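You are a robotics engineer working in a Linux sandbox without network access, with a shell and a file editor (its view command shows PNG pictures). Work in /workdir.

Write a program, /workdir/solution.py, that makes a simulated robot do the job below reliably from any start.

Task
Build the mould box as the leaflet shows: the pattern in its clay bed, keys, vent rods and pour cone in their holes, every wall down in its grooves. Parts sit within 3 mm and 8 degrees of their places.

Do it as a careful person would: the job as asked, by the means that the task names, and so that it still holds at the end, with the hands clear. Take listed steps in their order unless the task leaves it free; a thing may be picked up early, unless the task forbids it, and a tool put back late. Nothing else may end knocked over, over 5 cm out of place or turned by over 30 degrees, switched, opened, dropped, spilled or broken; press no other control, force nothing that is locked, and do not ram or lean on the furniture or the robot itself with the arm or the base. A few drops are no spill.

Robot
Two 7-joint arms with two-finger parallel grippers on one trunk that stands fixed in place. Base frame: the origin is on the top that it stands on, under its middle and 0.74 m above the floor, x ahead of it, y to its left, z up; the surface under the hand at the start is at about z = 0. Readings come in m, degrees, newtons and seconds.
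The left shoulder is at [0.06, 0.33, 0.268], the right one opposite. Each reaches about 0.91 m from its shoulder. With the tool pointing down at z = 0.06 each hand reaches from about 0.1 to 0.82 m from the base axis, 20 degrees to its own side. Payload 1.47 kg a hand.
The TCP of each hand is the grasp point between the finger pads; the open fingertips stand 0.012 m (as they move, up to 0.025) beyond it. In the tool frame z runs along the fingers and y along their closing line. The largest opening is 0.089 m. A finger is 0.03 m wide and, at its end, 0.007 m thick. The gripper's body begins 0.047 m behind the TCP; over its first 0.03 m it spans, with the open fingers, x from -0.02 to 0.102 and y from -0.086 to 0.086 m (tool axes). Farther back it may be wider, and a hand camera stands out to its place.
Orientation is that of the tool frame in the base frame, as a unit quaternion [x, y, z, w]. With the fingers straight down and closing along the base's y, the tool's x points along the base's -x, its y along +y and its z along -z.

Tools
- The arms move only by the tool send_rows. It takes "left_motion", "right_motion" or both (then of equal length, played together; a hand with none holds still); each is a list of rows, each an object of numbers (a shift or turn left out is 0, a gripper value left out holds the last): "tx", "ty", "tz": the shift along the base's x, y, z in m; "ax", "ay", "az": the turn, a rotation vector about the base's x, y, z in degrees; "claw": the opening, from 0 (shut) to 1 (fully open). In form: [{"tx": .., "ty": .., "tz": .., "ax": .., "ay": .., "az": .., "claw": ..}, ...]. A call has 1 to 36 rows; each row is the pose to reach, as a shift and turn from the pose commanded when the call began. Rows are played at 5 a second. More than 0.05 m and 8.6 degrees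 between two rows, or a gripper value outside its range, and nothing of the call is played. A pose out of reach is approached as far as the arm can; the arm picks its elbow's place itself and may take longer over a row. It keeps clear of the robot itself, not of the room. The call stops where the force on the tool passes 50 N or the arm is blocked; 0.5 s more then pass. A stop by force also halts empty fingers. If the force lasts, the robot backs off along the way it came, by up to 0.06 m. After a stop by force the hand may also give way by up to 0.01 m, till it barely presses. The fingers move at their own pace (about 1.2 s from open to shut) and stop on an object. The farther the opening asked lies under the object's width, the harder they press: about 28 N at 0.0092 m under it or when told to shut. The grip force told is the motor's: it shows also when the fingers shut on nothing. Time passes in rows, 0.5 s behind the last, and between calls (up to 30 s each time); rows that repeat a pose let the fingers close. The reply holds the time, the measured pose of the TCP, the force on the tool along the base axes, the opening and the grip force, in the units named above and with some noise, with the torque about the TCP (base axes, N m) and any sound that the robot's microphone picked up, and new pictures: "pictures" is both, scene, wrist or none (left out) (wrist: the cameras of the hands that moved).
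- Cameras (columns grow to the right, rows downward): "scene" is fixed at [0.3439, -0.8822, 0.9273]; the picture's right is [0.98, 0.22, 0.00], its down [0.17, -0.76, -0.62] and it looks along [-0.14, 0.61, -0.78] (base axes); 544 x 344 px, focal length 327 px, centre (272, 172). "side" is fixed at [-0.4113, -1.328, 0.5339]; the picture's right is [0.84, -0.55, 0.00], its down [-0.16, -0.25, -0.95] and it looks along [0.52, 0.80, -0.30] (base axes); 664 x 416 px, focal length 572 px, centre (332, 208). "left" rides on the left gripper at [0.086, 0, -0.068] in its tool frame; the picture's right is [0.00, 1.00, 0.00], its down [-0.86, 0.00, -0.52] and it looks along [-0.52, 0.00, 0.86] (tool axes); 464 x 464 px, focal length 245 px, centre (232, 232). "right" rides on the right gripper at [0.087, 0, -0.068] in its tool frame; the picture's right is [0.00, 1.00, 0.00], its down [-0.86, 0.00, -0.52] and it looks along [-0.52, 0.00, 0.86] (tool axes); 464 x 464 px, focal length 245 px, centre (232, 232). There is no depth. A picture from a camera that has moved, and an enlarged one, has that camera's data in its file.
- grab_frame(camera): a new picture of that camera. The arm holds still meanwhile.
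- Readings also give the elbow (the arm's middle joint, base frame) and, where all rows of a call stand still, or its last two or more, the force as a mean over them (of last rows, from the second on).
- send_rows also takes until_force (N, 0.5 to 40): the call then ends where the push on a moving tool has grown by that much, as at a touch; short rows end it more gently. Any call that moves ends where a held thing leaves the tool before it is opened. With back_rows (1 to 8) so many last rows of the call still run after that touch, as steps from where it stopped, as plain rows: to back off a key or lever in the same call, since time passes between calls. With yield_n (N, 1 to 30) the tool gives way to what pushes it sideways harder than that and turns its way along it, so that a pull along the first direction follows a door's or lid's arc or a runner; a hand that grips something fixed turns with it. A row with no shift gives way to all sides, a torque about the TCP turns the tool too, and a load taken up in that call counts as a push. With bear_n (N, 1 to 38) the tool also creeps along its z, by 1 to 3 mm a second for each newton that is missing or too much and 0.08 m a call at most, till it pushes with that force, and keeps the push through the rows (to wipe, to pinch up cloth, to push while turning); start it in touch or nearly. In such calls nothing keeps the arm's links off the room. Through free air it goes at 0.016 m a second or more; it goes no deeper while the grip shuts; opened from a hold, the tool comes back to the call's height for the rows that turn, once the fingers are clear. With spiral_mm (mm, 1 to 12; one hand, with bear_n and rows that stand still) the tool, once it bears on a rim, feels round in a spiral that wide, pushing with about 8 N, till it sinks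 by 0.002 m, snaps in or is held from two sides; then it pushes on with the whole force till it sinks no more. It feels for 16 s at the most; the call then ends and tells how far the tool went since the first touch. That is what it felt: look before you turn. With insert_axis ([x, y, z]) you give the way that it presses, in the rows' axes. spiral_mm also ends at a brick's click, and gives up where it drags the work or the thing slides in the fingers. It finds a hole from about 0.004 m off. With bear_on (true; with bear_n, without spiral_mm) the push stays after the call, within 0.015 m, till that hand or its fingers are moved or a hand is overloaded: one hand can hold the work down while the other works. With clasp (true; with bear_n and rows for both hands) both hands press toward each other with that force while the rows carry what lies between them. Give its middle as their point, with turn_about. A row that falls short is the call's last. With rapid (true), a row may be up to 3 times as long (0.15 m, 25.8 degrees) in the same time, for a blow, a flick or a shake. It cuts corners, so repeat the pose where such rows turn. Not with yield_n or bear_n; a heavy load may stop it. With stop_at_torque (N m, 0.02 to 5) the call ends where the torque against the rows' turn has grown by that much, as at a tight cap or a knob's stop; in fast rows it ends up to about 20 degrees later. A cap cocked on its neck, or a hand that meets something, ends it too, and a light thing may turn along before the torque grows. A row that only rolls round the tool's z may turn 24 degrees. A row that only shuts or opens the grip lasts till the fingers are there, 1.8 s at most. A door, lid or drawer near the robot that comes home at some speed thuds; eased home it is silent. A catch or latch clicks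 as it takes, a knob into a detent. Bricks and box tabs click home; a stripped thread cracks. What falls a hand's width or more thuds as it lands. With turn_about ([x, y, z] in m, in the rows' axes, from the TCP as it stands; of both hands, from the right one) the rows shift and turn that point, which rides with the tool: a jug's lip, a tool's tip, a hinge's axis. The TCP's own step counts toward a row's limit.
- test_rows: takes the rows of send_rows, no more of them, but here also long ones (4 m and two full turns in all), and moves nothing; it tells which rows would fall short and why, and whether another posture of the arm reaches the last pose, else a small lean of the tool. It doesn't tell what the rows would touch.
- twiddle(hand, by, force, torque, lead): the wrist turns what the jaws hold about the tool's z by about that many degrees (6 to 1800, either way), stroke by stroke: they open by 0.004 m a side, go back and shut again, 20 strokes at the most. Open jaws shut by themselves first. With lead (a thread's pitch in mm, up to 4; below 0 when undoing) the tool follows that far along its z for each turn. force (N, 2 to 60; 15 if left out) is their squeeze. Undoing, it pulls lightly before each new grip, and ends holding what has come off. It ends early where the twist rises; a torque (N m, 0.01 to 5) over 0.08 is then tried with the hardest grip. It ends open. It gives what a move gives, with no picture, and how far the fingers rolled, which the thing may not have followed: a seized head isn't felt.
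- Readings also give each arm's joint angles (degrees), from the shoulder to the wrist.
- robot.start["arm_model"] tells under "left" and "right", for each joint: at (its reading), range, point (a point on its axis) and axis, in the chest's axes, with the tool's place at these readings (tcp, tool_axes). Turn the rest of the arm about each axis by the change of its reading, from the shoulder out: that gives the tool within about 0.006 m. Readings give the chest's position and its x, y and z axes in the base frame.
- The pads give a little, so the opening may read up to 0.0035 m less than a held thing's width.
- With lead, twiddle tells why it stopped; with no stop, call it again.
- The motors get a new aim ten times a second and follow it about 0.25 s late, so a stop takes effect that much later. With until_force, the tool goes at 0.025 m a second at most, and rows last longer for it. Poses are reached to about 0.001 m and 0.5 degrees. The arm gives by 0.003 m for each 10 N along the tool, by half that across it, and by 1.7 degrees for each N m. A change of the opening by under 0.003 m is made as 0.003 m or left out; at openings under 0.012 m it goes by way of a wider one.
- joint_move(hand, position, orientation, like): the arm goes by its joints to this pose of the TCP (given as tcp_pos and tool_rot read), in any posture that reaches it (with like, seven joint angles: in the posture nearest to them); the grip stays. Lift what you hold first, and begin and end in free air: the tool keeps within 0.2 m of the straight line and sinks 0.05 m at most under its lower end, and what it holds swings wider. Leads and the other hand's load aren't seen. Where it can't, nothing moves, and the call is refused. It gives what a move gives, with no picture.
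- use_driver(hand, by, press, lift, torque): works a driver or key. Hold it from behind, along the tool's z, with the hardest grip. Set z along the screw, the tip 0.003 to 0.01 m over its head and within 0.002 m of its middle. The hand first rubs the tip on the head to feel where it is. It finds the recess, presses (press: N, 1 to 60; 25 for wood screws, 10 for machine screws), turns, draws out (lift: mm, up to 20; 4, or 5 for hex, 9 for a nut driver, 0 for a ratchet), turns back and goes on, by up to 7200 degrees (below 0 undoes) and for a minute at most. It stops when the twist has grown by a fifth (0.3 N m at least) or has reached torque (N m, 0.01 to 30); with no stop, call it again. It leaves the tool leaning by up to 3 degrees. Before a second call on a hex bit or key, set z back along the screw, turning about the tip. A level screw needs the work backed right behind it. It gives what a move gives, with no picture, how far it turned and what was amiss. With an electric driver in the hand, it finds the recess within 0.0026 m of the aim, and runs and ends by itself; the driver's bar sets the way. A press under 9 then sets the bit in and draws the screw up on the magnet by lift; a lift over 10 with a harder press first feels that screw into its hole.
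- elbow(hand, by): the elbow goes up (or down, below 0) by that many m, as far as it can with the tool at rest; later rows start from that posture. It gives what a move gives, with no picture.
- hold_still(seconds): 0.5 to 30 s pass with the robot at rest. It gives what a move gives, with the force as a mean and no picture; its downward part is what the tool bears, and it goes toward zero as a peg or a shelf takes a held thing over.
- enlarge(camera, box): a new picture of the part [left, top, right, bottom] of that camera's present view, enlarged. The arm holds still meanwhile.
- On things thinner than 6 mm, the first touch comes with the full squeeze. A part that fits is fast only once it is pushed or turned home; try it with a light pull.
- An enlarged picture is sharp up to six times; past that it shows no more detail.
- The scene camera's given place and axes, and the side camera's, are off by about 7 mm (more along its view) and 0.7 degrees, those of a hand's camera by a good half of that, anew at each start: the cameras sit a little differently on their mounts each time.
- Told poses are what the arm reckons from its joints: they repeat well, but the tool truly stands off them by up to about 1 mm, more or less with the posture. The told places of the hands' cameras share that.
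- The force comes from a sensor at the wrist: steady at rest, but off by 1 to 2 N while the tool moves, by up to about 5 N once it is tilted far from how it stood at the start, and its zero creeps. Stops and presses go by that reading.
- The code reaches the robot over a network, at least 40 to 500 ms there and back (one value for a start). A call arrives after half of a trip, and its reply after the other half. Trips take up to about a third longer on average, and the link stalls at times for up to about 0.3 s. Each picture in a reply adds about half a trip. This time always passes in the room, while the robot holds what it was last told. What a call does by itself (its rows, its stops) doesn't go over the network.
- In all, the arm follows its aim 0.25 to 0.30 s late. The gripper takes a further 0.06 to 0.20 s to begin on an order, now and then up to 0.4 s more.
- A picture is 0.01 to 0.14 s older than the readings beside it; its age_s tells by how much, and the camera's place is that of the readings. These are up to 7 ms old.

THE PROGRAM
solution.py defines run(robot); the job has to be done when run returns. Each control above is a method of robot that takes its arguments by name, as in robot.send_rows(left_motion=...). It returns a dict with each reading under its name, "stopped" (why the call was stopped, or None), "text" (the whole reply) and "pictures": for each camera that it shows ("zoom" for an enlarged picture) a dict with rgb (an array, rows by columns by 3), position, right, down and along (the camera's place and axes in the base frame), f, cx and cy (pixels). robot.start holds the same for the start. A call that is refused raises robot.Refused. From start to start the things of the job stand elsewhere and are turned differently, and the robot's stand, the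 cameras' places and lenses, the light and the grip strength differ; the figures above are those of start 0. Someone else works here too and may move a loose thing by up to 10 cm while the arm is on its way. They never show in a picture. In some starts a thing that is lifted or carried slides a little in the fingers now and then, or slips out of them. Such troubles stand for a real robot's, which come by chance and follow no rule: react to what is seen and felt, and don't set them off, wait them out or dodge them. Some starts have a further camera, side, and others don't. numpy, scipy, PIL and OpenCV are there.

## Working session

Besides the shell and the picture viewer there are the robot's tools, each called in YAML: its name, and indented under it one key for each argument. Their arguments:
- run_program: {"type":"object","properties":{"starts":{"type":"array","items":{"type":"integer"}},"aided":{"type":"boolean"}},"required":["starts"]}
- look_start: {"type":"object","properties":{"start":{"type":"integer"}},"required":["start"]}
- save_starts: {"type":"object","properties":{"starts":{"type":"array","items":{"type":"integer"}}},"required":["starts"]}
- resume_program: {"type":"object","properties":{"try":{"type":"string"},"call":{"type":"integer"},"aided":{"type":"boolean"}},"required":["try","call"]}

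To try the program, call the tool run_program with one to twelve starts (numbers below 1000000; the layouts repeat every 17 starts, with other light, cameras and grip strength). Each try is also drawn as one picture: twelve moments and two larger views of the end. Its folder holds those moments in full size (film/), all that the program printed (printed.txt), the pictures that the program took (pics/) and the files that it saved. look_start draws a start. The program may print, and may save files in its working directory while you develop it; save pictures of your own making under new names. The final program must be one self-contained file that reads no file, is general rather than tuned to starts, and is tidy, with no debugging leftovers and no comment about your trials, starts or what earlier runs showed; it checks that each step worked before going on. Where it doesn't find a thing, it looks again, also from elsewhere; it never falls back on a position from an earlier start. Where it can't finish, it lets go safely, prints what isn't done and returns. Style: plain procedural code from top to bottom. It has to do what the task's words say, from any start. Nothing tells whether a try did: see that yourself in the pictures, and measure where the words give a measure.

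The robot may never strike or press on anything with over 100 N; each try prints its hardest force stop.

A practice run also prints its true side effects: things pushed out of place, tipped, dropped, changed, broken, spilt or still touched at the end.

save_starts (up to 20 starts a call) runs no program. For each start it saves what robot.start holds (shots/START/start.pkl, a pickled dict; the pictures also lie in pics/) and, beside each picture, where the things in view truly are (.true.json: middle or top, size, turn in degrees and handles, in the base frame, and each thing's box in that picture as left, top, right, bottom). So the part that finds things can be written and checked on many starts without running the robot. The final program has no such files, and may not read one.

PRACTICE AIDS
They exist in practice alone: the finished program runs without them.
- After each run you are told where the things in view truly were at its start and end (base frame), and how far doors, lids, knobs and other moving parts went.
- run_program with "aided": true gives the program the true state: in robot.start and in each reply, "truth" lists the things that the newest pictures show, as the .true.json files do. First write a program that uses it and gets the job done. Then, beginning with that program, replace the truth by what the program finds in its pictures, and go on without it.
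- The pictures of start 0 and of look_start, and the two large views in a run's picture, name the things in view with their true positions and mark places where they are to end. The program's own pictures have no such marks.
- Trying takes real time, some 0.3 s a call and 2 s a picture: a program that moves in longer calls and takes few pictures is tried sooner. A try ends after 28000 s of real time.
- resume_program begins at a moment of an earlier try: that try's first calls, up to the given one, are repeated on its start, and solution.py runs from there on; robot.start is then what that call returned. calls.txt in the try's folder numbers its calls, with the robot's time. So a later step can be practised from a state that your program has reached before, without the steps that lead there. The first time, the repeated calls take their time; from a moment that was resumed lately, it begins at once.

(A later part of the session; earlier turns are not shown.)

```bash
                return dict(hand=hand, thing=thing, pick=pick, put=put, cost=way["cost"] + pick["cost"] + put["cost"])
            refusals, changed = refusals + 1, [way for way in ways if way["hand"] == hand]
            for end in [end for way in changed for end in way["picks"] + way["puts"]]:
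                if is_near(end["tool"], refused["tool"], 0.03, 17):
                    end["cost"] = np.inf
        for way in changed:
            way.update(picks=cheapest_first(way["picks"]), puts=cheapest_first(way["puts"]))
    return None


def plan_for(job, thing):
    """A way to take a part straight to its place, or else by way of a free spot on the table; or None."""
    plan = choose_plan(job, thing, open_seats(job, thing))
    if plan is None and thing["kind"] not in WALLS:
        plan = choose_plan(job, thing, free_spots(job, thing))
    return plan
E
cat > src/h_job.py <<'E'


# ---------------------------------------------------------------- looking the table over

STATIONS = [(70, 0.37), (30, 0.37), (-10, 0.37), (-42, 0.37), (-68, 0.37), (-35, 0.55), (5, 0.53)]
PATIENCE = 8


def begin(robot):
    """All that the program knows about the robot and the work."""
    job = dict(robot=robot, now={}, mount={hand: np.eye(4) for hand in HANDS}, cast={hand: np.zeros(2) for hand in HANDS},
               calibrated=set(), surveys=0, board=None, things=[], fixtures=np.zeros((0, 3)), working=None, load=None,
               failed=[], setbacks=collections.Counter())
    note(job, robot.start)
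    job["aim"] = {hand: measured(job, hand) for hand in HANDS}
    job["bracket"] = {hand: inverse(told_pose(robot.start["pictures"][hand])) @ measured(job, hand) for hand in HANDS}
    job["places"] = [dict(kind=kind, pose=pose_of(np.array(foot) * MM, turn), depth=depth * MM, filled=False)
                     for kind, foot, turn, depth in PLACES]
    return job


def open_count(job, kind):
    return sum(place["kind"] == kind and not place["filled"] for place in job["places"])


def pieces_of(parts):
    return [piece for kind, pose in parts for piece in placed_shape(kind, pose)]


def go_to_look(job, hand, poses):
    """Takes the open hand to the first of these poses that is free and in reach; returns whether there was one."""
    park(job, other(hand))
    for pose in poses:
        if (clearance(job["fixtures"], pose, hand_boxes(FULL_OPENING)) > 0.01
                and in_reach(job, hand, route_from_here(job, hand, pose), FULL_OPENING)):
            travel(job, hand, pose, FULL_OPENING)
            return True
    return False


def look_from_stations(job, hand):
    """Shots of the whole table from high up; each survey takes them from other places."""
    turn, outward = (-90, -50, -120)[job["surveys"] % 3], (0, 0.04, -0.05)[job["surveys"] % 3]
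    return [look(job, hand) for bearing, radius in STATIONS
            if go_to_look(job, hand, [station(hand, bearing, radius + outward, turn=turn), station(hand, bearing)])]


def look_around(job, hand, point, size=None):
    """Close shots of a point, each with the wrist turned differently; with a size, enlarged ones as well."""
    offset, side, shots = point - SHOULDER[hand], SIDE[hand], []
    radius, bearing = np.clip(np.hypot(*offset[:2]), 0.25, 0.58), max(side * heading(offset), -58)
    for turn in (-110, 0, 110):
        poses = [station(hand, bearing, radius, height, turn, 0) for height in (0.2, 0.28)]
        if go_to_look(job, hand, [shifted(pose, -0.04 * pose[:3, 0]) for pose in poses]):
            shots.append(look(job, hand))
            if size:
                shots.append(look_closer(job, shots[-1], point + size * np.vstack([np.eye(3), -np.eye(3)])))
    return shots


def nearer_hand(point):
    return min(HANDS, key=lambda hand: abs(np.hypot(*(point - SHOULDER[hand])[:2]) - 0.35))


def board_features(job, shot, hidden=()):
    """What shows where the board is: its clay, its plate and its posts, as far as other parts leave them free."""
    parts = known_parts(job)
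    usable = shot["free"] & ~covered(shot, pieces_of(parts + list(hidden)), 1.0)
    clay = [apply(job["board"], piece) for piece in BOARD_SHAPE[1:]]
    features = [(shot, usable, clay_edges, "green"),
                (shot, usable & ~covered(shot, clay, 1.0), outline_of(BOARD_SHAPE[:1]), "dark")]
    usable = shot["free"] & ~covered(shot, pieces_of([part for part in parts if part[0] in WALLS] + list(hidden)), 1.0)
    for place in job["places"]:
        if place["kind"] == "post" and place["filled"]:
            upper = apply(place["pose"], box((-12.9, 12.9), (-12.9, 12.9), (14, 88)))
            features.append((shot, usable, outline_of([upper]), "orange"))
    return features


def locate_board(job, shots):
    """Finds the board from the green of its clay, or again where it was."""
    guesses, fits = board_guesses(shots), []
    if job["board"] is not None:
        guesses = [job["board"]] + [guess for guess in guesses if guess[:3, 0] @ job["board"][:3, 0] > 0]
    for guess in guesses:
        features = [feature for shot in best_views(shots, guess[:3, 3], 3, 0.08)
                    for feature in board_features(dict(job, board=guess), shot)]
        fits.append(fit_pose(features, guess, guess, level_spread(0.01, 5), 0.008))
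    pose, score = max(fits, key=lambda fit: fit[1], default=(None, 0))
    DEV('locate', scores=np.array([fit[1] for fit in fits]).round(2))  #dev
    if score < 0.35:
        raise Trouble("the board is not to be seen")
    job["board"] = pose


def check_board(job, shots, hidden=(), near=None):
    """Corrects the board's pose from close shots; with near, only from what lies around that point."""
    def around(outline):
        def part(shot, pose):
            points, normals = outline(shot, pose)
            keep = np.linalg.norm((apply(pose, points) - near)[:, :2], axis=1) < 0.125
            return points[keep], normals[keep]

        return outline if near is None else part

    features = [(shot, usable, around(outline), colour) for view in shots
                for shot, usable, outline, colour in board_features(job, view, hidden)]
    pose, score = fit_pose(features, job["board"], job["board"], level_spread(0.001, 0.4), 0.003)
    DEV('board', shots=shots, before=job["board"], pose=pose, score=score, hidden=hidden, near=near)  #dev
    if score < 0.4:
        raise Trouble("the board is not where it was")
    job["board"] = pose


def inspect(job, shots, places):
    """Sees whether these places hold their parts. A part that stands proud of its place counts as a loose one."""
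    for place in places:
        kind, seat = place["kind"], seat_of(job, place)
        others = pieces_of(part for part in known_parts(job, place) if kind not in WALLS or part[0] != "post")
        features = [(shot, shot["free"] & ~covered(shot, others, 1.0), over_clay(part_outline(kind)), PARTS[kind]["colour"])
                    for shot in shots]
        if sum(sample(usable, project(shot, apply(seat, outline(shot, seat)[0]))).mean()
               for shot, usable, outline, _ in features) < 0.3:
            DEV('unseen', kind=kind)  #dev
            continue
        pose, score = seat, 0.0
        if overlap(shots, kind, seat) > 0.08:
            pose, score = fit_height(features, seat, pose_of(middle(kind, seat)), np.arange(0, place["depth"] + 0.002, 0.004))
        place["filled"] = score > 0.45 and is_near(pose, seat, 0.0025, 4)
        if score > 0.45 and not place["filled"]:
            job["things"].append(dict(kind=kind, pose=shifted(seat, pose[:3, 3] - seat[:3, 3]), studied=False))
        DEV('inspect', shots=shots if len(shots) == 1 else [], kind=kind, before=seat, pose=pose, score=score, filled=place["filled"])  #dev


def take_stock(job, shots, allowed):
    """Adds the parts that are not accounted for to the loose things, as far as the shots show them in allowed space."""
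    def fresh(colour):
        known = pieces_of(part for part in known_parts(job) if PARTS[part[0]]["colour"] == colour)
        return [dict(shot, counts=~covered(shot, known, 0.01 * shot["f"])) for shot in shots]

    missing = {kind: open_count(job, kind) - sum(thing["kind"] == kind for thing in job["things"]) for kind in PARTS}
    found = [(kind, pose) for kind in PARTS if kind not in WALLS and missing[kind] > 0
             for pose in find_coloured(fresh(PARTS[kind]["colour"]), kind, missing[kind], allowed)]
    if any(missing[kind] > 0 for kind in WALLS):
        found += find_walls(fresh("white"), missing, allowed)
    found = [dict(kind=kind, pose=pose, studied=False) for kind, pose in found]
    job["things"] += found
    return found


def survey(job):
    """Looks the whole table over: the board, what is built in, what lies about, and what is in the way."""
    for hand in sorted(HANDS, key=lambda hand: -SIDE[hand] * measured(job, hand)[1, 3]):
        park(job, hand)
    job["things"] = []
    job["surveys"] += 1
    far = {hand: look_from_stations(job, hand) for hand in HANDS}
    for hand in set(HANDS) - job["calibrated"]:
        job["cast"][hand][:] = table_cast(far[hand])
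    locate_board(job, far["left"] + far["right"])
    close = []
    for hand in HANDS[::-1]:
        own = look_around(job, hand, job["board"][:3, 3])
        if hand not in job["calibrated"]:
            score = calibrate(job, hand, far[hand], own) if len(own) > 1 else 0.0
            DEV('calibrated', hand=hand, score=score, views=len(own), mount=np.r_[job["mount"][hand][:3, 3] / MM, turn_of(job["mount"][hand])].round(1))  #dev
            if score < 0.6:
                raise Trouble("the board does not look as expected")
            job["calibrated"].add(hand)
        close += own
    shots = far["left"] + far["right"] + close
    DEV('stations', shots=shots, board=job["board"])  #dev
    check_board(job, close)
    inspect(job, close, job["places"])
    job["heights"] = find_fixtures(shots, job["board"])
    job["fixtures"] = fixture_points(job["heights"])
    take_stock(job, shots, job["heights"] < 0.03)
    DEV('survey')  #dev


def study(job, thing):
    """Looks at a part from close by and from several sides, and notes what is truly there."""
    point, length = middle(thing["kind"], thing["pose"]), PARTS[thing["kind"]]["length"]
    job["things"] = [another for another in job["things"] if another is not thing]
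    shots = look_around(job, nearer_hand(point), point, length / 2 + 0.03)
    near = np.linalg.norm(GRID - point[:2], axis=2) < length / 2 + 0.12
    found = take_stock(job, shots, near & (job["heights"] < 0.03)) if shots else []
    DEV('study', shots=shots, kind=thing["kind"], before=thing["pose"], found=found)  #dev
    if not found:
        raise Trouble(f"the {thing['kind']} is not where it was")
    for new in found:
        new["studied"] = np.linalg.norm(middle(new["kind"], new["pose"]) - point) < 0.03


# ---------------------------------------------------------------- picking a part up

def with_grooves(shot, pose):
    """A standing post's pose, turned so that its grooves lie where the picture shows notches in its top."""
    def tone(side, points):
        return np.log(sample(shot["rgb"], project(shot, apply(side, [(x * MM, y * MM, 0.088) for x, y in points]))) + 8)

    sides, notches = turned(pose, (0, 90, 180, 270)), []
    for side in sides:
        face = np.median(tone(side, [(0, 0), (3, 0), (9, 8), (9, -8), (3, 5), (3, -5)]), axis=0)
        notches.append(np.linalg.norm(tone(side, itertools.product((8, 9.5, 11), (-1.8, 0, 1.8))) - face, axis=1).mean())
    DEV('notches', values=np.round(notches, 2))  #dev
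    return sides[np.minimum(notches, np.roll(notches, -1)).argmax()]


def check_thing(job, hand, thing):
    """Looks at a part from where the hand is and corrects its pose; returns whether it is as expected."""
    kind, shot = thing["kind"], look(job, hand)
    turning = 0 if kind in ROUND and is_plumb(thing["pose"]) else 10
    pose, score = fit_part([shot], kind, thing["pose"], level_spread(0.006, turning), 0.006)
    DEV('check', shots=[shot], kind=kind, before=thing["pose"], pose=pose, score=score)  #dev
    if score < (0.4 if thing["studied"] else 0.62):
        return False
    thing["pose"] = with_grooves(shot, pose) if kind == "post" and is_upright(pose) else pose
    return True


def nearest_alike(kind, pose, like):
    """Of the poses that a part can't be told apart in, the one nearest to like."""
    if kind in ROUND and is_plumb(pose):
        return shifted(like, pose[:3, 3] - like[:3, 3])
    return min(alike_poses(kind, pose), key=lambda alike: gap_between(alike, like)[1])


def is_as_supplied(thing):
    """Whether a part stands as it was laid out, rather than as it has fallen."""
    kind, pose = thing["kind"], thing["pose"]
    height, slope = PARTS[kind]["rests"][0]
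    return (abs(apply(pose, [0, 0, PARTS[kind]["bulk"]])[2] - height * MM) < 0.001
            and abs(pose[2, 2] - np.cos(np.radians(slope))) < 0.001)


def next_plan(job, kind):
    """A plan for a part of this kind; those nearest to the board go first."""
    for thing in [thing for thing in job["things"] if thing["kind"] == kind]:
        if not is_as_supplied(thing) and not thing["studied"] and kind not in WALLS:
            study(job, thing)
    things = [thing for thing in job["things"] if thing["kind"] == kind]
    for thing in sorted(things, key=lambda thing: np.linalg.norm((middle(kind, thing["pose"]) - job["board"][:3, 3])[:2])):
        plan = plan_for(job, thing)
        if plan:
            return plan
    raise Trouble(f"there is no way to grip the {kind}" if things else f"the {kind} is not to be seen")


def approach(job, kind):
    """Brings a hand over a part of this kind, sees it there, and returns the plan for it."""
    for _ in range(6):
        plan = next_plan(job, kind)
        hand, thing, pick = plan["hand"], plan["thing"], plan["pick"]
        DEV('plan', kind=kind, plan=plan)  #dev
        travel(job, hand, hover_over(kind, pick["pose"], pick["tool"]), pick["opening"])
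        if check_thing(job, hand, thing):
            pose = nearest_alike(kind, thing["pose"], pick["pose"])
            if is_near(pose, pick["pose"], 0.003, 5):
                pick.update(pose=pose, tool=pose @ inverse(pick["pose"]) @ pick["tool"])
                return plan
        elif thing["studied"]:
            raise Trouble(f"the {kind} is not where it was")
        else:
            study(job, thing)
    raise Trouble(f"the {kind} does not keep still")


def is_holding(job, hand, kind):
    return abs(opening_of(job, hand) - PARTS[kind]["width"] + 0.0005) < 0.003


def pick_up(job, plan):
    """Lowers the fingers round the part by feel, shuts them and draws it up."""
    hand, kind, pick = plan["hand"], plan["thing"]["kind"], plan["pick"]
    move(job, hand, shifted(hover_over(kind, pick["pose"], pick["tool"]), UP * (0.008 - HOVER)))
    if feel(job, hand, pick["tool"], 5) > 0.004:
        job["failed"].append((hand, pick["tool"]))
        raise Trouble(f"the fingers met something beside the {kind}")
    set_opening(job, hand, 0.0)
    off = inverse(measured(job, hand)) @ pick["tool"]
    DEV('gripped', hand=hand, change=off)  #dev
    if not is_holding(job, hand, kind):
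        set_opening(job, hand, pick["opening"])
        job["failed"].append((hand, pick["tool"]))
        raise Trouble(f"the fingers missed the {kind}")
    held = pose_of(off[:3, 3] * (1, 0, 1), turn_of(off) * (0, 1, 0)) @ inverse(pick["tool"]) @ pick["pose"]
    job["load"] = dict(hand=hand, kind=kind, held=held, origin=dict(place=None, pose=pick["pose"], depth=0.025))
    job["things"] = [thing for thing in job["things"] if thing is not plan["thing"]]
    rise(job, hand, 0.03, 0.01)


# ---------------------------------------------------------------- putting a part in its place

def check_load(job, shot):
    """Corrects the pose of the held part in the hand from an enlarged picture: it may have slid down."""
    load = job["load"]
    kind, tool = load["kind"], shot["tool"]
    close = look_closer(job, shot, np.vstack(pieces_of([(kind, tool @ load["held"]), (kind, shifted(tool @ load["held"], -0.02 * UP))])))
    outlines = [outline_of(PARTS[kind]["shape"])] + [face_of(kind, UP)] * (kind in WALLS) + [face_of(kind, tool[:3, 0])] * (kind == "post")
    features = [(close, close["free"] | True, outline, PARTS[kind]["colour"]) for outline in outlines]
    pivot = pose_of(apply(tool, [0, 0, 0.015]), (0, 0, heading(tool[:3, 1]) + 90))
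    pose, score = fit_height(features, tool @ load["held"], pivot, -np.arange(0, 0.03, 0.004))
    DEV('held', shots=[close], kind=kind, before=tool @ load["held"], pose=pose, score=score, pivot=pivot)  #dev
    if score > 0.4:
        load["held"] = inverse(tool) @ pose


def carry_over(job, target):
    """Carries the held part over a target and looks at both; returns the tool's pose that puts it there."""
    load = job["load"]
    hand, kind = load["hand"], load["kind"]
    travel(job, hand, shifted(target["pose"] @ inverse(load["held"]), UP * (target["depth"] + HOVER)))
    if not is_holding(job, hand, kind):
        raise Trouble(f"the {kind} slipped out of the fingers")
    shot = look(job, hand)
    check_load(job, shot)
    if target["place"]:
        seat = inverse(job["board"]) @ target["pose"]
        check_board(job, [shot], [(kind, shot["tool"] @ load["held"])], middle(kind, target["pose"]))
        target["pose"] = job["board"] @ seat
    home = target["pose"] @ inverse(load["held"])
    move(job, hand, shifted(home, UP * (target["depth"] + 0.006)))
    return home


def let_go(job):
    load, job["load"] = job["load"], None
    set_opening(job, load["hand"], PARTS[load["kind"]]["width"] + 0.006)
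    rise(job, load["hand"], 0.06, 0.02)


def put_down(job, target):
    """Stands the held part on the table, or back where it came from."""
    hand, kind = job["load"]["hand"], job["load"]["kind"]
    short = feel(job, hand, shifted(carry_over(job, target), -0.008 * UP), 5) - 0.008
    DEV('down', kind=kind, short=short)  #dev
    let_go(job)
    job["things"].append(dict(kind=kind, pose=target["pose"], studied=False))


def put_in(job, target):
    """Lowers the held part into its place by feel, lets go and sees that it sits right."""
    hand, kind, place = job["load"]["hand"], job["load"]["kind"], target["place"]
    for _ in range(3):
        home = carry_over(job, target)
        gap = release_gap(job, kind, target, home)
        feel(job, hand, shifted(home, UP * (gap or -0.006)), 8)
        DEV('put', hand=hand, kind=kind, home=home, gap=gap)  #dev
        if measured(job, hand)[2, 3] > home[2, 3] + gap + 0.002:
            send(job, hand, [job["aim"][hand]] * 10, bear_n=12, spiral_mm=3, insert_axis=[0, 0, -1])
            DEV('spiral', hand=hand, kind=kind, home=home, gap=gap)  #dev
        if measured(job, hand)[2, 3] < home[2, 3] + max(gap + 0.002, min(place["depth"] - 0.005, 0.012)):
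            break
        DEV('again')  #dev
    else:
        job["failed"].append((hand, home))
        raise Trouble(f"the {kind} does not go in")
    let_go(job)
    place["filled"], shot = True, look(job, hand)
    inspect(job, [shot], [place])
    if place["filled"] and kind == "post":
        place["filled"] = is_near(with_grooves(shot, target["pose"]), target["pose"], 0.001, 10)
    if not place["filled"]:
        raise Trouble(f"the {kind} does not sit right")


# ---------------------------------------------------------------- the job

def transfer(job, kind):
    """Takes one part of this kind to its place, or to where it can be gripped better."""
    plan = approach(job, kind)
    pick_up(job, plan)
    if plan["put"]["place"]:
        put_in(job, plan["put"])
    else:
        job["setbacks"][kind] += 0.5
        put_down(job, plan["put"])


def clear_hands(job):
    """After a step has failed: puts back what is still held, or else sets it down below, and lifts the hand."""
    troubles, load = (Trouble, job["robot"].Refused), job["load"]
    if load and is_holding(job, load["hand"], load["kind"]):
        with contextlib.suppress(*troubles):
            put_down(job, load["origin"])
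    if job["load"] and is_holding(job, load["hand"], load["kind"]):
        aim = job["aim"][load["hand"]]
        with contextlib.suppress(*troubles):
            feel(job, load["hand"], shifted(aim, -aim[2, 3] * UP), 5)
        with contextlib.suppress(*troubles):
            let_go(job)
    job["load"] = None
    for hand in HANDS:
        with contextlib.suppress(*troubles):
            rise(job, hand, max(0.0, 0.2 - measured(job, hand)[2, 3]), 0.025)


def next_kind(job):
    """The first kind in the leaflet's order that is still wanted and not given up. Walls need all the posts."""
    return next((kind for kind in PARTS if open_count(job, kind) and job["setbacks"][kind] < PATIENCE
                 and not (kind in WALLS and open_count(job, "post"))), None)


def check_work(job):
    """Looks the box over from several sides; returns whether nothing more can be done."""
    centre = job["board"][:3, 3]
    shots = look_around(job, job["working"], centre)
    check_board(job, shots)
    inspect(job, shots, job["places"])
    DEV('final', shots=shots)  #dev
    if next_kind(job):
        raise Trouble(f"a {next_kind(job)} does not sit right")


def run(robot):
    job = begin(robot)
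    DEV('begin', job=job)  #dev
    step = "survey"
    while step and job["setbacks"][step] < PATIENCE:
        try:
            if step == "survey":
                survey(job)
            elif step == "check":
                check_work(job)
            else:
                transfer(job, step)
            step = None if step == "check" else next_kind(job) or "check"
        except (Trouble, robot.Refused) as trouble:
            print(f"{step}: {trouble}; looking again")
            DEV('trouble', text=f"{step}: {trouble}")  #dev
            job["setbacks"][step] += 1
            clear_hands(job)
            step = "survey"
    for hand in HANDS:
        with contextlib.suppress(Trouble, robot.Refused):
            park(job, hand)
    left = [f"{open_count(job, kind)} x {kind}" for kind in PARTS if open_count(job, kind)]
    print("Not in place: " + ", ".join(left) if left else "The mould box is built.")
E
python3 - <<'E'
from ed import *
sub('a_head','import functools\n','import collections\nimport contextlib\nimport functools\n','import ConvexHull','import ConvexHull, KDTree')
sub('c_motion','job["refused"]','job["failed"]',
 'arrived = not stopped and is_near(','arrived = not stopped and "bear_n" not in options and is_near(',
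 'max(0.005, gap_between','max(0.003, gap_between')
sub('d_vision','cast=job["cast"][hand], maps={})','cast=job["cast"][hand], maps={}, counts=True)','return np.float32(shot["maps"][colour])','return np.float32(shot["maps"][colour]) * shot["counts"]')
between('f_find','def find_board(','def best_strip(','''def board_guesses(shots):
    """Poses that the board might have, from the green of its clay."""
    guesses = []
    for patch in patches(colour_map(shots, "green", CLAY_TOP) > 0.5)[:3]:
        corners = cv2.boxPoints(cv2.minAreaRect(np.float32(GRID[patch])))
        side = max(corners[1] - corners[0], corners[2] - corners[1], key=np.linalg.norm)
        guesses += [pose_of((*corners.mean(0), 0), (0, 0, heading(side) + turn)) for turn in (0, 180)]
    return guesses


''')
sub('f_find','for height in LEVELS]) * allowed','for height in LEVELS]) * allowed[..., None]','* allowed[..., -1]','* allowed','[:count] if score > 0.45]','[:count] if score > 0.38]',
 "            print('   wall', kind, pose[:2, 3].round(3), round(score, 2))  #dev\n","            DEV('wall', kind=kind, at=pose[:2, 3].round(3), score=round(score, 2))  #dev\n")
sub('e_fit','def outline_of(shape):','''def fit_height(features, pose, pivot, lifts):
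    """Like fit_pose, for a part that may stand higher or lower: first tries each lift on the edges that it shifts."""
    def crosswise(outline):
        def edges(shot, pose):
            points, normals = outline(shot, pose)
            upward = unit(project(shot, apply(pose, points) + MM * UP) - project(shot, apply(pose, points)))
            keep = np.abs((normals * upward).sum(1)) > 0.6
            return points[keep], normals[keep]

        return edges

    ends = [(shot, usable, crosswise(outline), colour) for shot, usable, outline, colour in features]
    tries = [fit_pose(ends, shifted(pose, UP * lift), pivot, [0.0005, 0, 0.002, 0, 0, 0], 0.003) for lift in lifts]
    lift = max(((tried[2, 3] - pose[2, 3], score) for tried, score in tries), key=lambda fit: fit[1] - 2 * abs(fit[0]))[0]
    return fit_pose(features, shifted(pose, UP * lift), pivot, [0.0005, 0.0003, 0.001, 0.2, 0.4, 0.2], 0.002)


def over_clay(outline):
    """The part of an outline that lies higher than the clay's top."""
    def upper(shot, pose):
        points, normals = outline(shot, pose)
        keep = apply(pose, points)[:, 2] > CLAY_TOP - 0.001
        return points[keep], normals[keep]

    return upper


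def outline_of(shape):''',
 '''    points, normals = outline
    pixels = project(shot, apply(pose, points))
    inside = sample(usable, pixels) > 0.99
''','''    points, normals = outline
    if len(points) < 8:
        return None
    pixels = project(shot, apply(pose, points))
    inside = sample(usable, pixels) > 0.99
''')
sub('dev.py',"exec(compile(SRC,'SRC','exec'))","exec(compile(SRC,'/tmp/SRC.py','exec'))\ndef DEV(*a,**k): pass","s=dict(d,maps={})","s=dict(d,maps={},counts=True)")
sub('t5.py','(heights<0.03)[...,None]&(LEVELS>0)','heights<0.03')
E
cat > src/x_dev.py <<'E'


import pickle, time, traceback
_LOG = []
_J = {'n': 0, 't': 0, 'events': []}
_OUT = open('dev.txt', 'w')
_NAME = {'small bottle pattern': 'pattern', 'mould key': 'key', 'vent rod': 'rod', 'pour cone': 'cone', 'corner post': 'post', 'short box wall': 'short wall', 'long box wall': 'long wall'}
def _p(*a): _OUT.write(' '.join(str(x) for x in a) + '\n'); _OUT.flush()
def _pack(s):
    if 'packed' not in s:
        d = {k: v for k, v in s.items() if k not in ('maps', 'rgb', 'free', 'counts')}
        d['jpg'] = cv2.imencode('.jpg', s['rgb'].astype(np.uint8), [cv2.IMWRITE_JPEG_QUALITY, 96, cv2.IMWRITE_JPEG_SAMPLING_FACTOR, cv2.IMWRITE_JPEG_SAMPLING_FACTOR_444])[1]
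        d['freep'] = np.packbits(s['free']); s['packed'] = d
    return dict(s['packed'], pose=s['pose'])
def _d(a, b, frame=None):
    R = np.eye(3) if frame is None else frame[:3, :3]
    o = b[:3, 3] if frame is None else frame[:3, 3]
    m = a @ inverse(b)
    return f"{((apply(m, o) - o) @ R / MM).round(1).tolist()} {(turn_of(m) @ R).round(1).tolist()}"
def _true(kind, pose):
    ts = [t for t in _J.get('truth') or [] if _NAME.get(t['name']) == kind]
    if not ts: return ''
    c = middle(kind, pose); t = min(ts, key=lambda t: np.linalg.norm(t['centre'] - c))
    return f"true-est {((t['centre'] - c) / MM).round(1).tolist()} tilt {t['tilt']}"
class _Spy:
    def __init__(s, robot): s.r = robot; s.Refused = robot.Refused; s.start = robot.start; _J['truth'] = robot.start.get('truth')
    def __getattr__(s, name):
        def call(**kw):
            _J['n'] += 1
            r = getattr(s.r, name)(**kw)
            if r.get('truth') and r.get('pictures'): _J['truth'] = r['truth']
            if 't' in r: _J['t'] = r['t']
            if name == 'send_rows':
                _J['text'] = r['text']
                snd = [l for l in r['text'].split('\n') if any(w in l for w in ('sound', 'thud', 'heard', 'click'))]
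                if snd or (r.get('stopped') and 'as was asked' not in r['stopped']):
                    h = 'left' if 'left_motion' in kw else 'right'
                    _p('   !!', _J['n'], r['stopped'], snd, r[h + '_tcp_pos'])
            return r
        return call
def DEV(tag, **kw):
    if tag == 'begin': _J['job'] = kw['job']; return
    job = _J['job']; head = f"[{_J['n']} t{_J['t']:.0f}] {tag}"
    k = kw.get('kind')
    def thing(t): return f"{t['kind']} {middle(t['kind'], t['pose']).round(3).tolist()} axis {t['pose'][:3, 2].round(2).tolist()} {_true(t['kind'], t['pose'])}"
    if tag == 'survey':
        _p(head, len(job['things']), 'filled', sum(p['filled'] for p in job['places']), 'cpu', round(time.process_time()))
        for t in job['things']:
            if not is_as_supplied(t): _p('   odd', thing(t))
        kw = dict(fixtures=job['fixtures'].astype(np.float16))
    elif tag == 'study': _p(head, k, [thing(t) for t in kw['found']]); _J['events'].append('study ' + k)
    elif tag == 'plan':
        p = kw['plan']; _p(head, k, p['hand'], 'cost %.1f' % p['cost'], around_base(p['hand'], p['pick']['tool']).round(2).tolist(), '->', around_base(p['hand'], p['put']['tool']).round(2).tolist(), '' if p['put']['place'] else 'RELAY', 'play %.0f' % ((p['pick']['opening'] - PARTS[k]['width']) / MM), 'cpu', round(time.process_time()))
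        kw = dict(kind=k, hand=p['hand'], pick=dict(p['pick']), put=dict(p['put'], place=None))
    elif tag == 'check': _p(head, _d(kw['pose'], kw['before']), 'q %.2f' % kw['score'], _true(k, kw['pose']))
    elif tag == 'gripped': _p(head, opening_of(job, kw['hand']), job['now'][kw['hand'] + '_gripper_force'], _d(kw['change'], np.eye(4)))
    elif tag == 'board': _p(head, _d(kw['pose'], kw['before']), 'q %.2f' % kw['score'])
    elif tag == 'held': _p(head, _d(kw['pose'], kw['before'], kw['pivot']), 'q %.2f' % kw['score'], _true(k, kw['pose']))
    elif tag in ('put', 'spiral'):
        _p(head, k, 'short %.1f' % ((measured(job, kw['hand'])[2, 3] - kw['home'][2, 3] - kw['gap']) / MM), _d(measured(job, kw['hand']), kw['home']), job['now'][kw['hand'] + '_ft_force'], _J['text'].split('\n')[0][:230] if tag == 'spiral' else '')
        if tag == 'spiral': _J['events'].append('spiral ' + k)
    elif tag == 'inspect':
        if kw['score'] or kw['shots']: _p(head, k, kw['filled'], _d(kw['pose'], kw['before']), 'q %.2f' % kw['score'], _true(k, kw['pose']))
    else: _p(head, {a: (np.round(b, 4).tolist() if isinstance(b, (float, np.ndarray)) and np.size(b) < 9 else b) for a, b in kw.items() if isinstance(b, (str, int, float, bool)) or (isinstance(b, np.ndarray) and b.size < 9)})
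    if tag in ('down', 'again'): _J['events'].append(tag)
    if 'shots' in kw: kw['shots'] = [_pack(s) for s in kw['shots']]
    _LOG.append(dict(kw, tag=tag, n=_J['n'], truth=_J['truth'], now=dict(job['now']), state=dict(board=job['board'], things=[dict(t) for t in job['things']], places=[dict(p) for p in job['places']])))
_run0 = run
def run(robot):
    try: _run0(_Spy(robot))
    except Exception: _p(traceback.format_exc()); raise
    finally:
        print('calls', _J['n'], 't', round(_J['t']), 'cpu', round(time.process_time()), dict(collections.Counter(_J['events'])))
        pickle.dump(_LOG, open('log.pkl', 'wb'))
E
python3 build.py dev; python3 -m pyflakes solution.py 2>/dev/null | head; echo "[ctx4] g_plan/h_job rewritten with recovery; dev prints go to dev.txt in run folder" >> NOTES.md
```

```text
1648 lines
```

run_program:
  starts: [0,1,7,12]
  aided: true

```text
start 0: the program ran to its end; ended at 1659 s after 1224 calls; force stops 0; side effects: none; picture: runs/013_start0/film.png
truly, at the start (base frame, m): moulding board middle [0.277, -0.216, 0.026], turned -41.0 degrees; small bottle pattern middle [0.39, -0.444, 0.028], turned -174.0 degrees; mould key middle [0.451, -0.451, 0.015], turned -174.0 degrees; mould key middle [0.395, -0.602, 0.015], turned -19.0 degrees; mould key middle [0.02, -0.433, 0.015], turned -48.0 degrees; mould key middle [0.167, -0.527, 0.015], turned 87.0 degrees; vent rod middle [0.296, -0.41, 0.036], turned -90.0 degrees; vent rod middle [0.296, -0.455, 0.036], turned -90.0 degrees; pour cone middle [0.131, -0.439, 0.029], turned 47.0 degrees; corner post middle [0.37, 0.265, 0.044], turned 113.0 degrees; corner post middle [0.397, 0.171, 0.044], turned -152.0 degrees; corner post middle [0.461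, 0.138, 0.044], turned 91.0 degrees; corner post middle [0.387, 0.077, 0.044], turned 9.0 degrees; short box wall middle [0.113, 0.085, 0.042], turned -113.0 degrees; short box wall middle [0.148, 0.07, 0.042], turned -113.0 degrees; long box wall middle [0.183, 0.055, 0.042], turned -113.0 degrees
truly, at the end (base frame, m): moulding board middle [0.277, -0.216, 0.026], turned -41.0 degrees; small bottle pattern middle [0.276, -0.215, 0.051], turned -130.0 degrees; mould key middle [0.284, -0.27, 0.055], turned -169.0 degrees; mould key middle [0.272, -0.159, 0.055], turned 77.0 degrees; mould key middle [0.22, -0.221, 0.055], turned 107.0 degrees; mould key middle [0.33, -0.215, 0.055], turned -164.0 degrees; vent rod middle [0.232, -0.153, 0.068], turned -65.0 degrees; vent rod middle [0.208, -0.181, 0.068], turned 19.0 degrees; pour cone middle [0.333, -0.265, 0.069], turned 126.0 degrees; corner post middle [0.16, -0.198, 0.054], turned -40.0 degrees; corner post middle [0.241, -0.103, 0.054], turned -131.0 degrees; corner post middle [0.393, -0.234, 0.054], turned 139.0 degrees; corner post middle [0.313, -0.328, 0.054], turned 49.0 degrees; short box wall middle [0.353, -0.28, 0.06], turned -130.0 degrees; short box wall middle [0.201, -0.15, 0.06], turned -131.0 degrees; long box wall middle [0.263, 0.027, 0.018], turned -126.0 degrees
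long wall: the long wall does not sit right; looking again
long wall: the right arm was stopped in row 7 (right hand): the held thing left the tool; the commanded pose is now the measured one; looking again
long wall: the long wall is not to be seen; looking again
long wall: the long wall is not to be seen; looking again
long wall: the long wall is not to be seen; looking again
long wall: the long wall is not to be seen; looking again
pattern: there is no way to grip the pattern; looking again
survey: the board is not where it was; looking again
survey: the board is not where it was; looking again
survey: the board is not where it was; looking again
survey: the board is not to be seen; looking again
survey: the board is not to be seen; looking again
survey: the board is not to be seen; looking again
survey: the board is not to be seen; looking again
survey: the board is not to be seen; looking again
Not in place: 1 x pattern, 4 x key, 2 x rod, 1 x cone, 4 x post, 2 x short wall, 2 x long wall
calls 1224 t 1659 cpu 140 {'study key': 1, 'spiral post': 1, 'study rod': 1, 'study pattern': 1}

start 1: the program ran to its end; ended at 1181 s after 764 calls; force stops 0; side effects: none; picture: runs/013_start1/film.png
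truly, at the start (base frame, m): moulding board middle [0.357, -0.042, 0.026], turned -88.0 degrees; small bottle pattern middle [0.395, -0.326, 0.028], turned 165.0 degrees; mould key middle [0.313, -0.393, 0.007], turned -111.0 degrees; mould key middle [0.427, -0.472, 0.015], turned -70.0 degrees; mould key middle [0.379, -0.204, 0.015], turned -146.0 degrees; mould key middle [0.149, -0.136, 0.015], turned 155.0 degrees; vent rod middle [0.292, -0.295, 0.036], turned -103.0 degrees; vent rod middle [0.281, -0.339, 0.036], turned -103.0 degrees; pour cone middle [0.346, -0.443, 0.029], turned -175.0 degrees; corner post middle [0.514, 0.248, 0.044], turned 0.0 degrees; corner post middle [0.225, 0.008, 0.044], turned 93.0 degrees; corner post middle [0.354, 0.397, 0.044], turned -159.0 degrees; corner post middle [0.57, 0.332, 0.044], turned 93.0 degrees; short box wall middle [0.186, 0.232, 0.042], turned -68.0 degrees; short box wall middle [0.222, 0.246, 0.042], turned -68.0 degrees; long box wall middle [0.257, 0.261, 0.042], turned -68.0 degrees
truly, at the end (base frame, m): moulding board middle [0.357, -0.042, 0.026], turned -88.0 degrees; small bottle pattern middle [0.356, -0.041, 0.051], turned 1.0 degrees; mould key middle [0.313, -0.393, 0.007], turned -111.0 degrees; mould key middle [0.427, -0.472, 0.015], turned -70.0 degrees; mould key middle [0.394, -0.081, 0.055], turned 171.0 degrees; mould key middle [0.423, 0.198, 0.007], turned 56.0 degrees; vent rod middle [0.372, 0.033, 0.068], turned -146.0 degrees; vent rod middle [0.336, 0.031, 0.068], turned -72.0 degrees; pour cone middle [0.358, -0.116, 0.069], turned -130.0 degrees; corner post middle [0.291, 0.055, 0.054], turned -89.0 degrees; corner post middle [0.297, -0.145, 0.054], turned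 2.0 degrees; corner post middle [0.421, -0.141, 0.054], turned 92.0 degrees; corner post middle [0.415, 0.059, 0.054], turned -178.0 degrees; short box wall middle [0.36, -0.143, 0.06], turned 2.0 degrees; short box wall middle [0.354, 0.057, 0.06], turned 2.0 degrees; long box wall middle [0.419, -0.041, 0.06], turned -88.0 degrees
Not in place: 3 x key
calls 764 t 1181 cpu 81 {'study key': 18, 'down': 16, 'spiral post': 1}

start 7: the program ran to its end; ended at 1478 s after 1019 calls; force stops 0; side effects: none; picture: runs/013_start7/film.png
truly, at the start (base frame, m): moulding board middle [0.351, -0.134, 0.026], turned 169.0 degrees; small bottle pattern middle [0.382, -0.33, 0.028], turned -158.0 degrees; mould key middle [0.145, -0.194, 0.015], turned -45.0 degrees; mould key middle [0.432, -0.427, 0.015], turned -106.0 degrees; mould key middle [0.478, -0.327, 0.015], turned -109.0 degrees; mould key middle [0.176, -0.268, 0.015], turned -140.0 degrees; vent rod middle [0.296, -0.31, 0.036], turned -90.0 degrees; vent rod middle [0.296, -0.355, 0.036], turned -90.0 degrees; pour cone middle [0.24, -0.523, 0.029], turned 30.0 degrees; corner post middle [0.526, 0.304, 0.044], turned 149.0 degrees; corner post middle [0.102, 0.068, 0.044], turned -75.0 degrees; corner post middle [0.398, 0.023, 0.044], turned -138.0 degrees; corner post middle [0.466, 0.125, 0.044], turned 35.0 degrees; short box wall middle [0.212, 0.147, 0.042], turned -89.0 degrees; short box wall middle [0.25, 0.148, 0.042], turned -89.0 degrees; long box wall middle [0.288, 0.149, 0.042], turned -89.0 degrees
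truly, at the end (base frame, m): moulding board middle [0.351, -0.134, 0.026], turned 169.0 degrees; small bottle pattern middle [0.352, -0.134, 0.051], turned 80.0 degrees; mould key middle [0.305, -0.162, 0.055], turned -69.0 degrees; mould key middle [0.397, -0.102, 0.055], turned -12.0 degrees; mould key middle [0.318, -0.091, 0.055], turned 0.0 degrees; mould key middle [0.382, -0.18, 0.055], turned -90.0 degrees; vent rod middle [0.421, -0.166, 0.068], turned -59.0 degrees; vent rod middle [0.427, -0.131, 0.068], turned 34.0 degrees; pour cone middle [0.278, -0.12, 0.069], turned 125.0 degrees; corner post middle [0.438, -0.214, 0.054], turned 79.0 degrees; corner post middle [0.264, -0.055, 0.054], turned -101.0 degrees; corner post middle [0.461, -0.092, 0.054], turned 169.0 degrees; corner post middle [0.241, -0.176, 0.054], turned -10.0 degrees; short box wall middle [0.253, -0.116, 0.06], turned -101.0 degrees; short box wall middle [0.449, -0.153, 0.06], turned -100.0 degrees; long box wall middle [0.34, -0.195, 0.06], turned -11.0 degrees
check: a key does not sit right; looking again
check: a rod does not sit right; looking again
check: a rod does not sit right; looking again
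survey: the board is not where it was; looking again
survey: the board is not where it was; looking again
survey: the board is not to be seen; looking again
survey: the board is not to be seen; looking again
survey: the board is not to be seen; looking again
survey: the board is not to be seen; looking again
survey: the board is not to be seen; looking again
survey: the board is not to be seen; looking again
Not in place: 2 x rod, 1 x post
calls 1019 t 1477 cpu 116 {'spiral post': 2, 'study rod': 4}

start 12: the program ran to its end; ended at 3365 s after 2368 calls; force stops 0; side effects: none; picture: runs/013_start12/film.png
truly, at the start (base frame, m): moulding board middle [0.191, -0.117, 0.026], turned -71.0 degrees; small bottle pattern middle [0.498, -0.422, 0.028], turned 168.0 degrees; mould key middle [0.221, -0.551, 0.015], turned -42.0 degrees; mould key middle [0.499, -0.234, 0.015], turned 15.0 degrees; mould key middle [0.289, -0.542, 0.015], turned 110.0 degrees; mould key middle [0.152, -0.493, 0.015], turned -133.0 degrees; vent rod middle [0.335, -0.358, 0.036], turned -92.0 degrees; vent rod middle [0.333, -0.403, 0.036], turned -92.0 degrees; pour cone middle [0.117, -0.403, 0.029], turned -157.0 degrees; corner post middle [0.412, -0.344, 0.044], turned -118.0 degrees; corner post middle [0.442, -0.107, 0.044], turned -4.0 degrees; corner post middle [0.42, -0.027, 0.044], turned 6.0 degrees; corner post middle [0.588, 0.189, 0.044], turned -161.0 degrees; short box wall middle [0.296, 0.139, 0.042], turned -95.0 degrees; short box wall middle [0.334, 0.135, 0.042], turned -95.0 degrees; long box wall middle [0.372, 0.132, 0.042], turned -95.0 degrees
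truly, at the end (base frame, m): moulding board middle [0.191, -0.117, 0.026], turned -71.0 degrees; small bottle pattern middle [0.191, -0.116, 0.051], turned 18.0 degrees; mould key middle [0.141, -0.092, 0.055], turned 37.0 degrees; mould key middle [0.239, -0.142, 0.055], turned 20.0 degrees; mould key middle [0.216, -0.066, 0.055], turned -154.0 degrees; mould key middle [0.17, -0.166, 0.055], turned -172.0 degrees; vent rod middle [0.183, -0.041, 0.068], turned -116.0 degrees; vent rod middle [0.149, -0.053, 0.068], turned -21.0 degrees; pour cone middle [0.216, -0.187, 0.069], turned -93.0 degrees; corner post middle [0.166, -0.232, 0.054], turned 19.0 degrees; corner post middle [0.217, -0.002, 0.054], turned -161.0 degrees; corner post middle [0.283, -0.191, 0.054], turned 109.0 degrees; corner post middle [0.1, -0.043, 0.054], turned -71.0 degrees; short box wall middle [0.158, -0.023, 0.06], turned -161.0 degrees; short box wall middle [0.225, -0.211, 0.06], turned -160.0 degrees; long box wall middle [0.25, -0.097, 0.06], turned -70.0 degrees
key: the right arm fell short; looking again
key: the right arm fell short; looking again
key: the right arm fell short; looking again
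key: the right arm fell short; looking again
key: the right arm fell short; looking again
key: the right arm fell short; looking again
key: the right arm fell short; looking again
short wall: the right arm fell short; looking again
long wall: the long wall does not sit right; looking again
check: a rod does not sit right; looking again
check: a rod does not sit right; looking again
check: a rod does not sit right; looking again
check: a rod does not sit right; looking again
check: a rod does not sit right; looking again
check: a rod does not sit right; looking again
rod: the rod does not sit right; looking again
pattern: there is no way to grip the pattern; looking again
survey: the board is not to be seen; looking again
survey: the board is not to be seen; looking again
survey: the board is not to be seen; looking again
survey: the board is not to be seen; looking again
survey: the board is not to be seen; looking again
survey: the board is not where it was; looking again
survey: the board is not to be seen; looking again
survey: the board is not to be seen; looking again
Not in place: 1 x pattern, 4 x key, 2 x rod, 1 x cone, 4 x post, 2 x short wall, 2 x long wall
calls 2368 t 3365 cpu 422 {'spiral short wall': 2, 'again': 2, 'down': 1, 'study rod': 15, 'study pattern': 1}
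```

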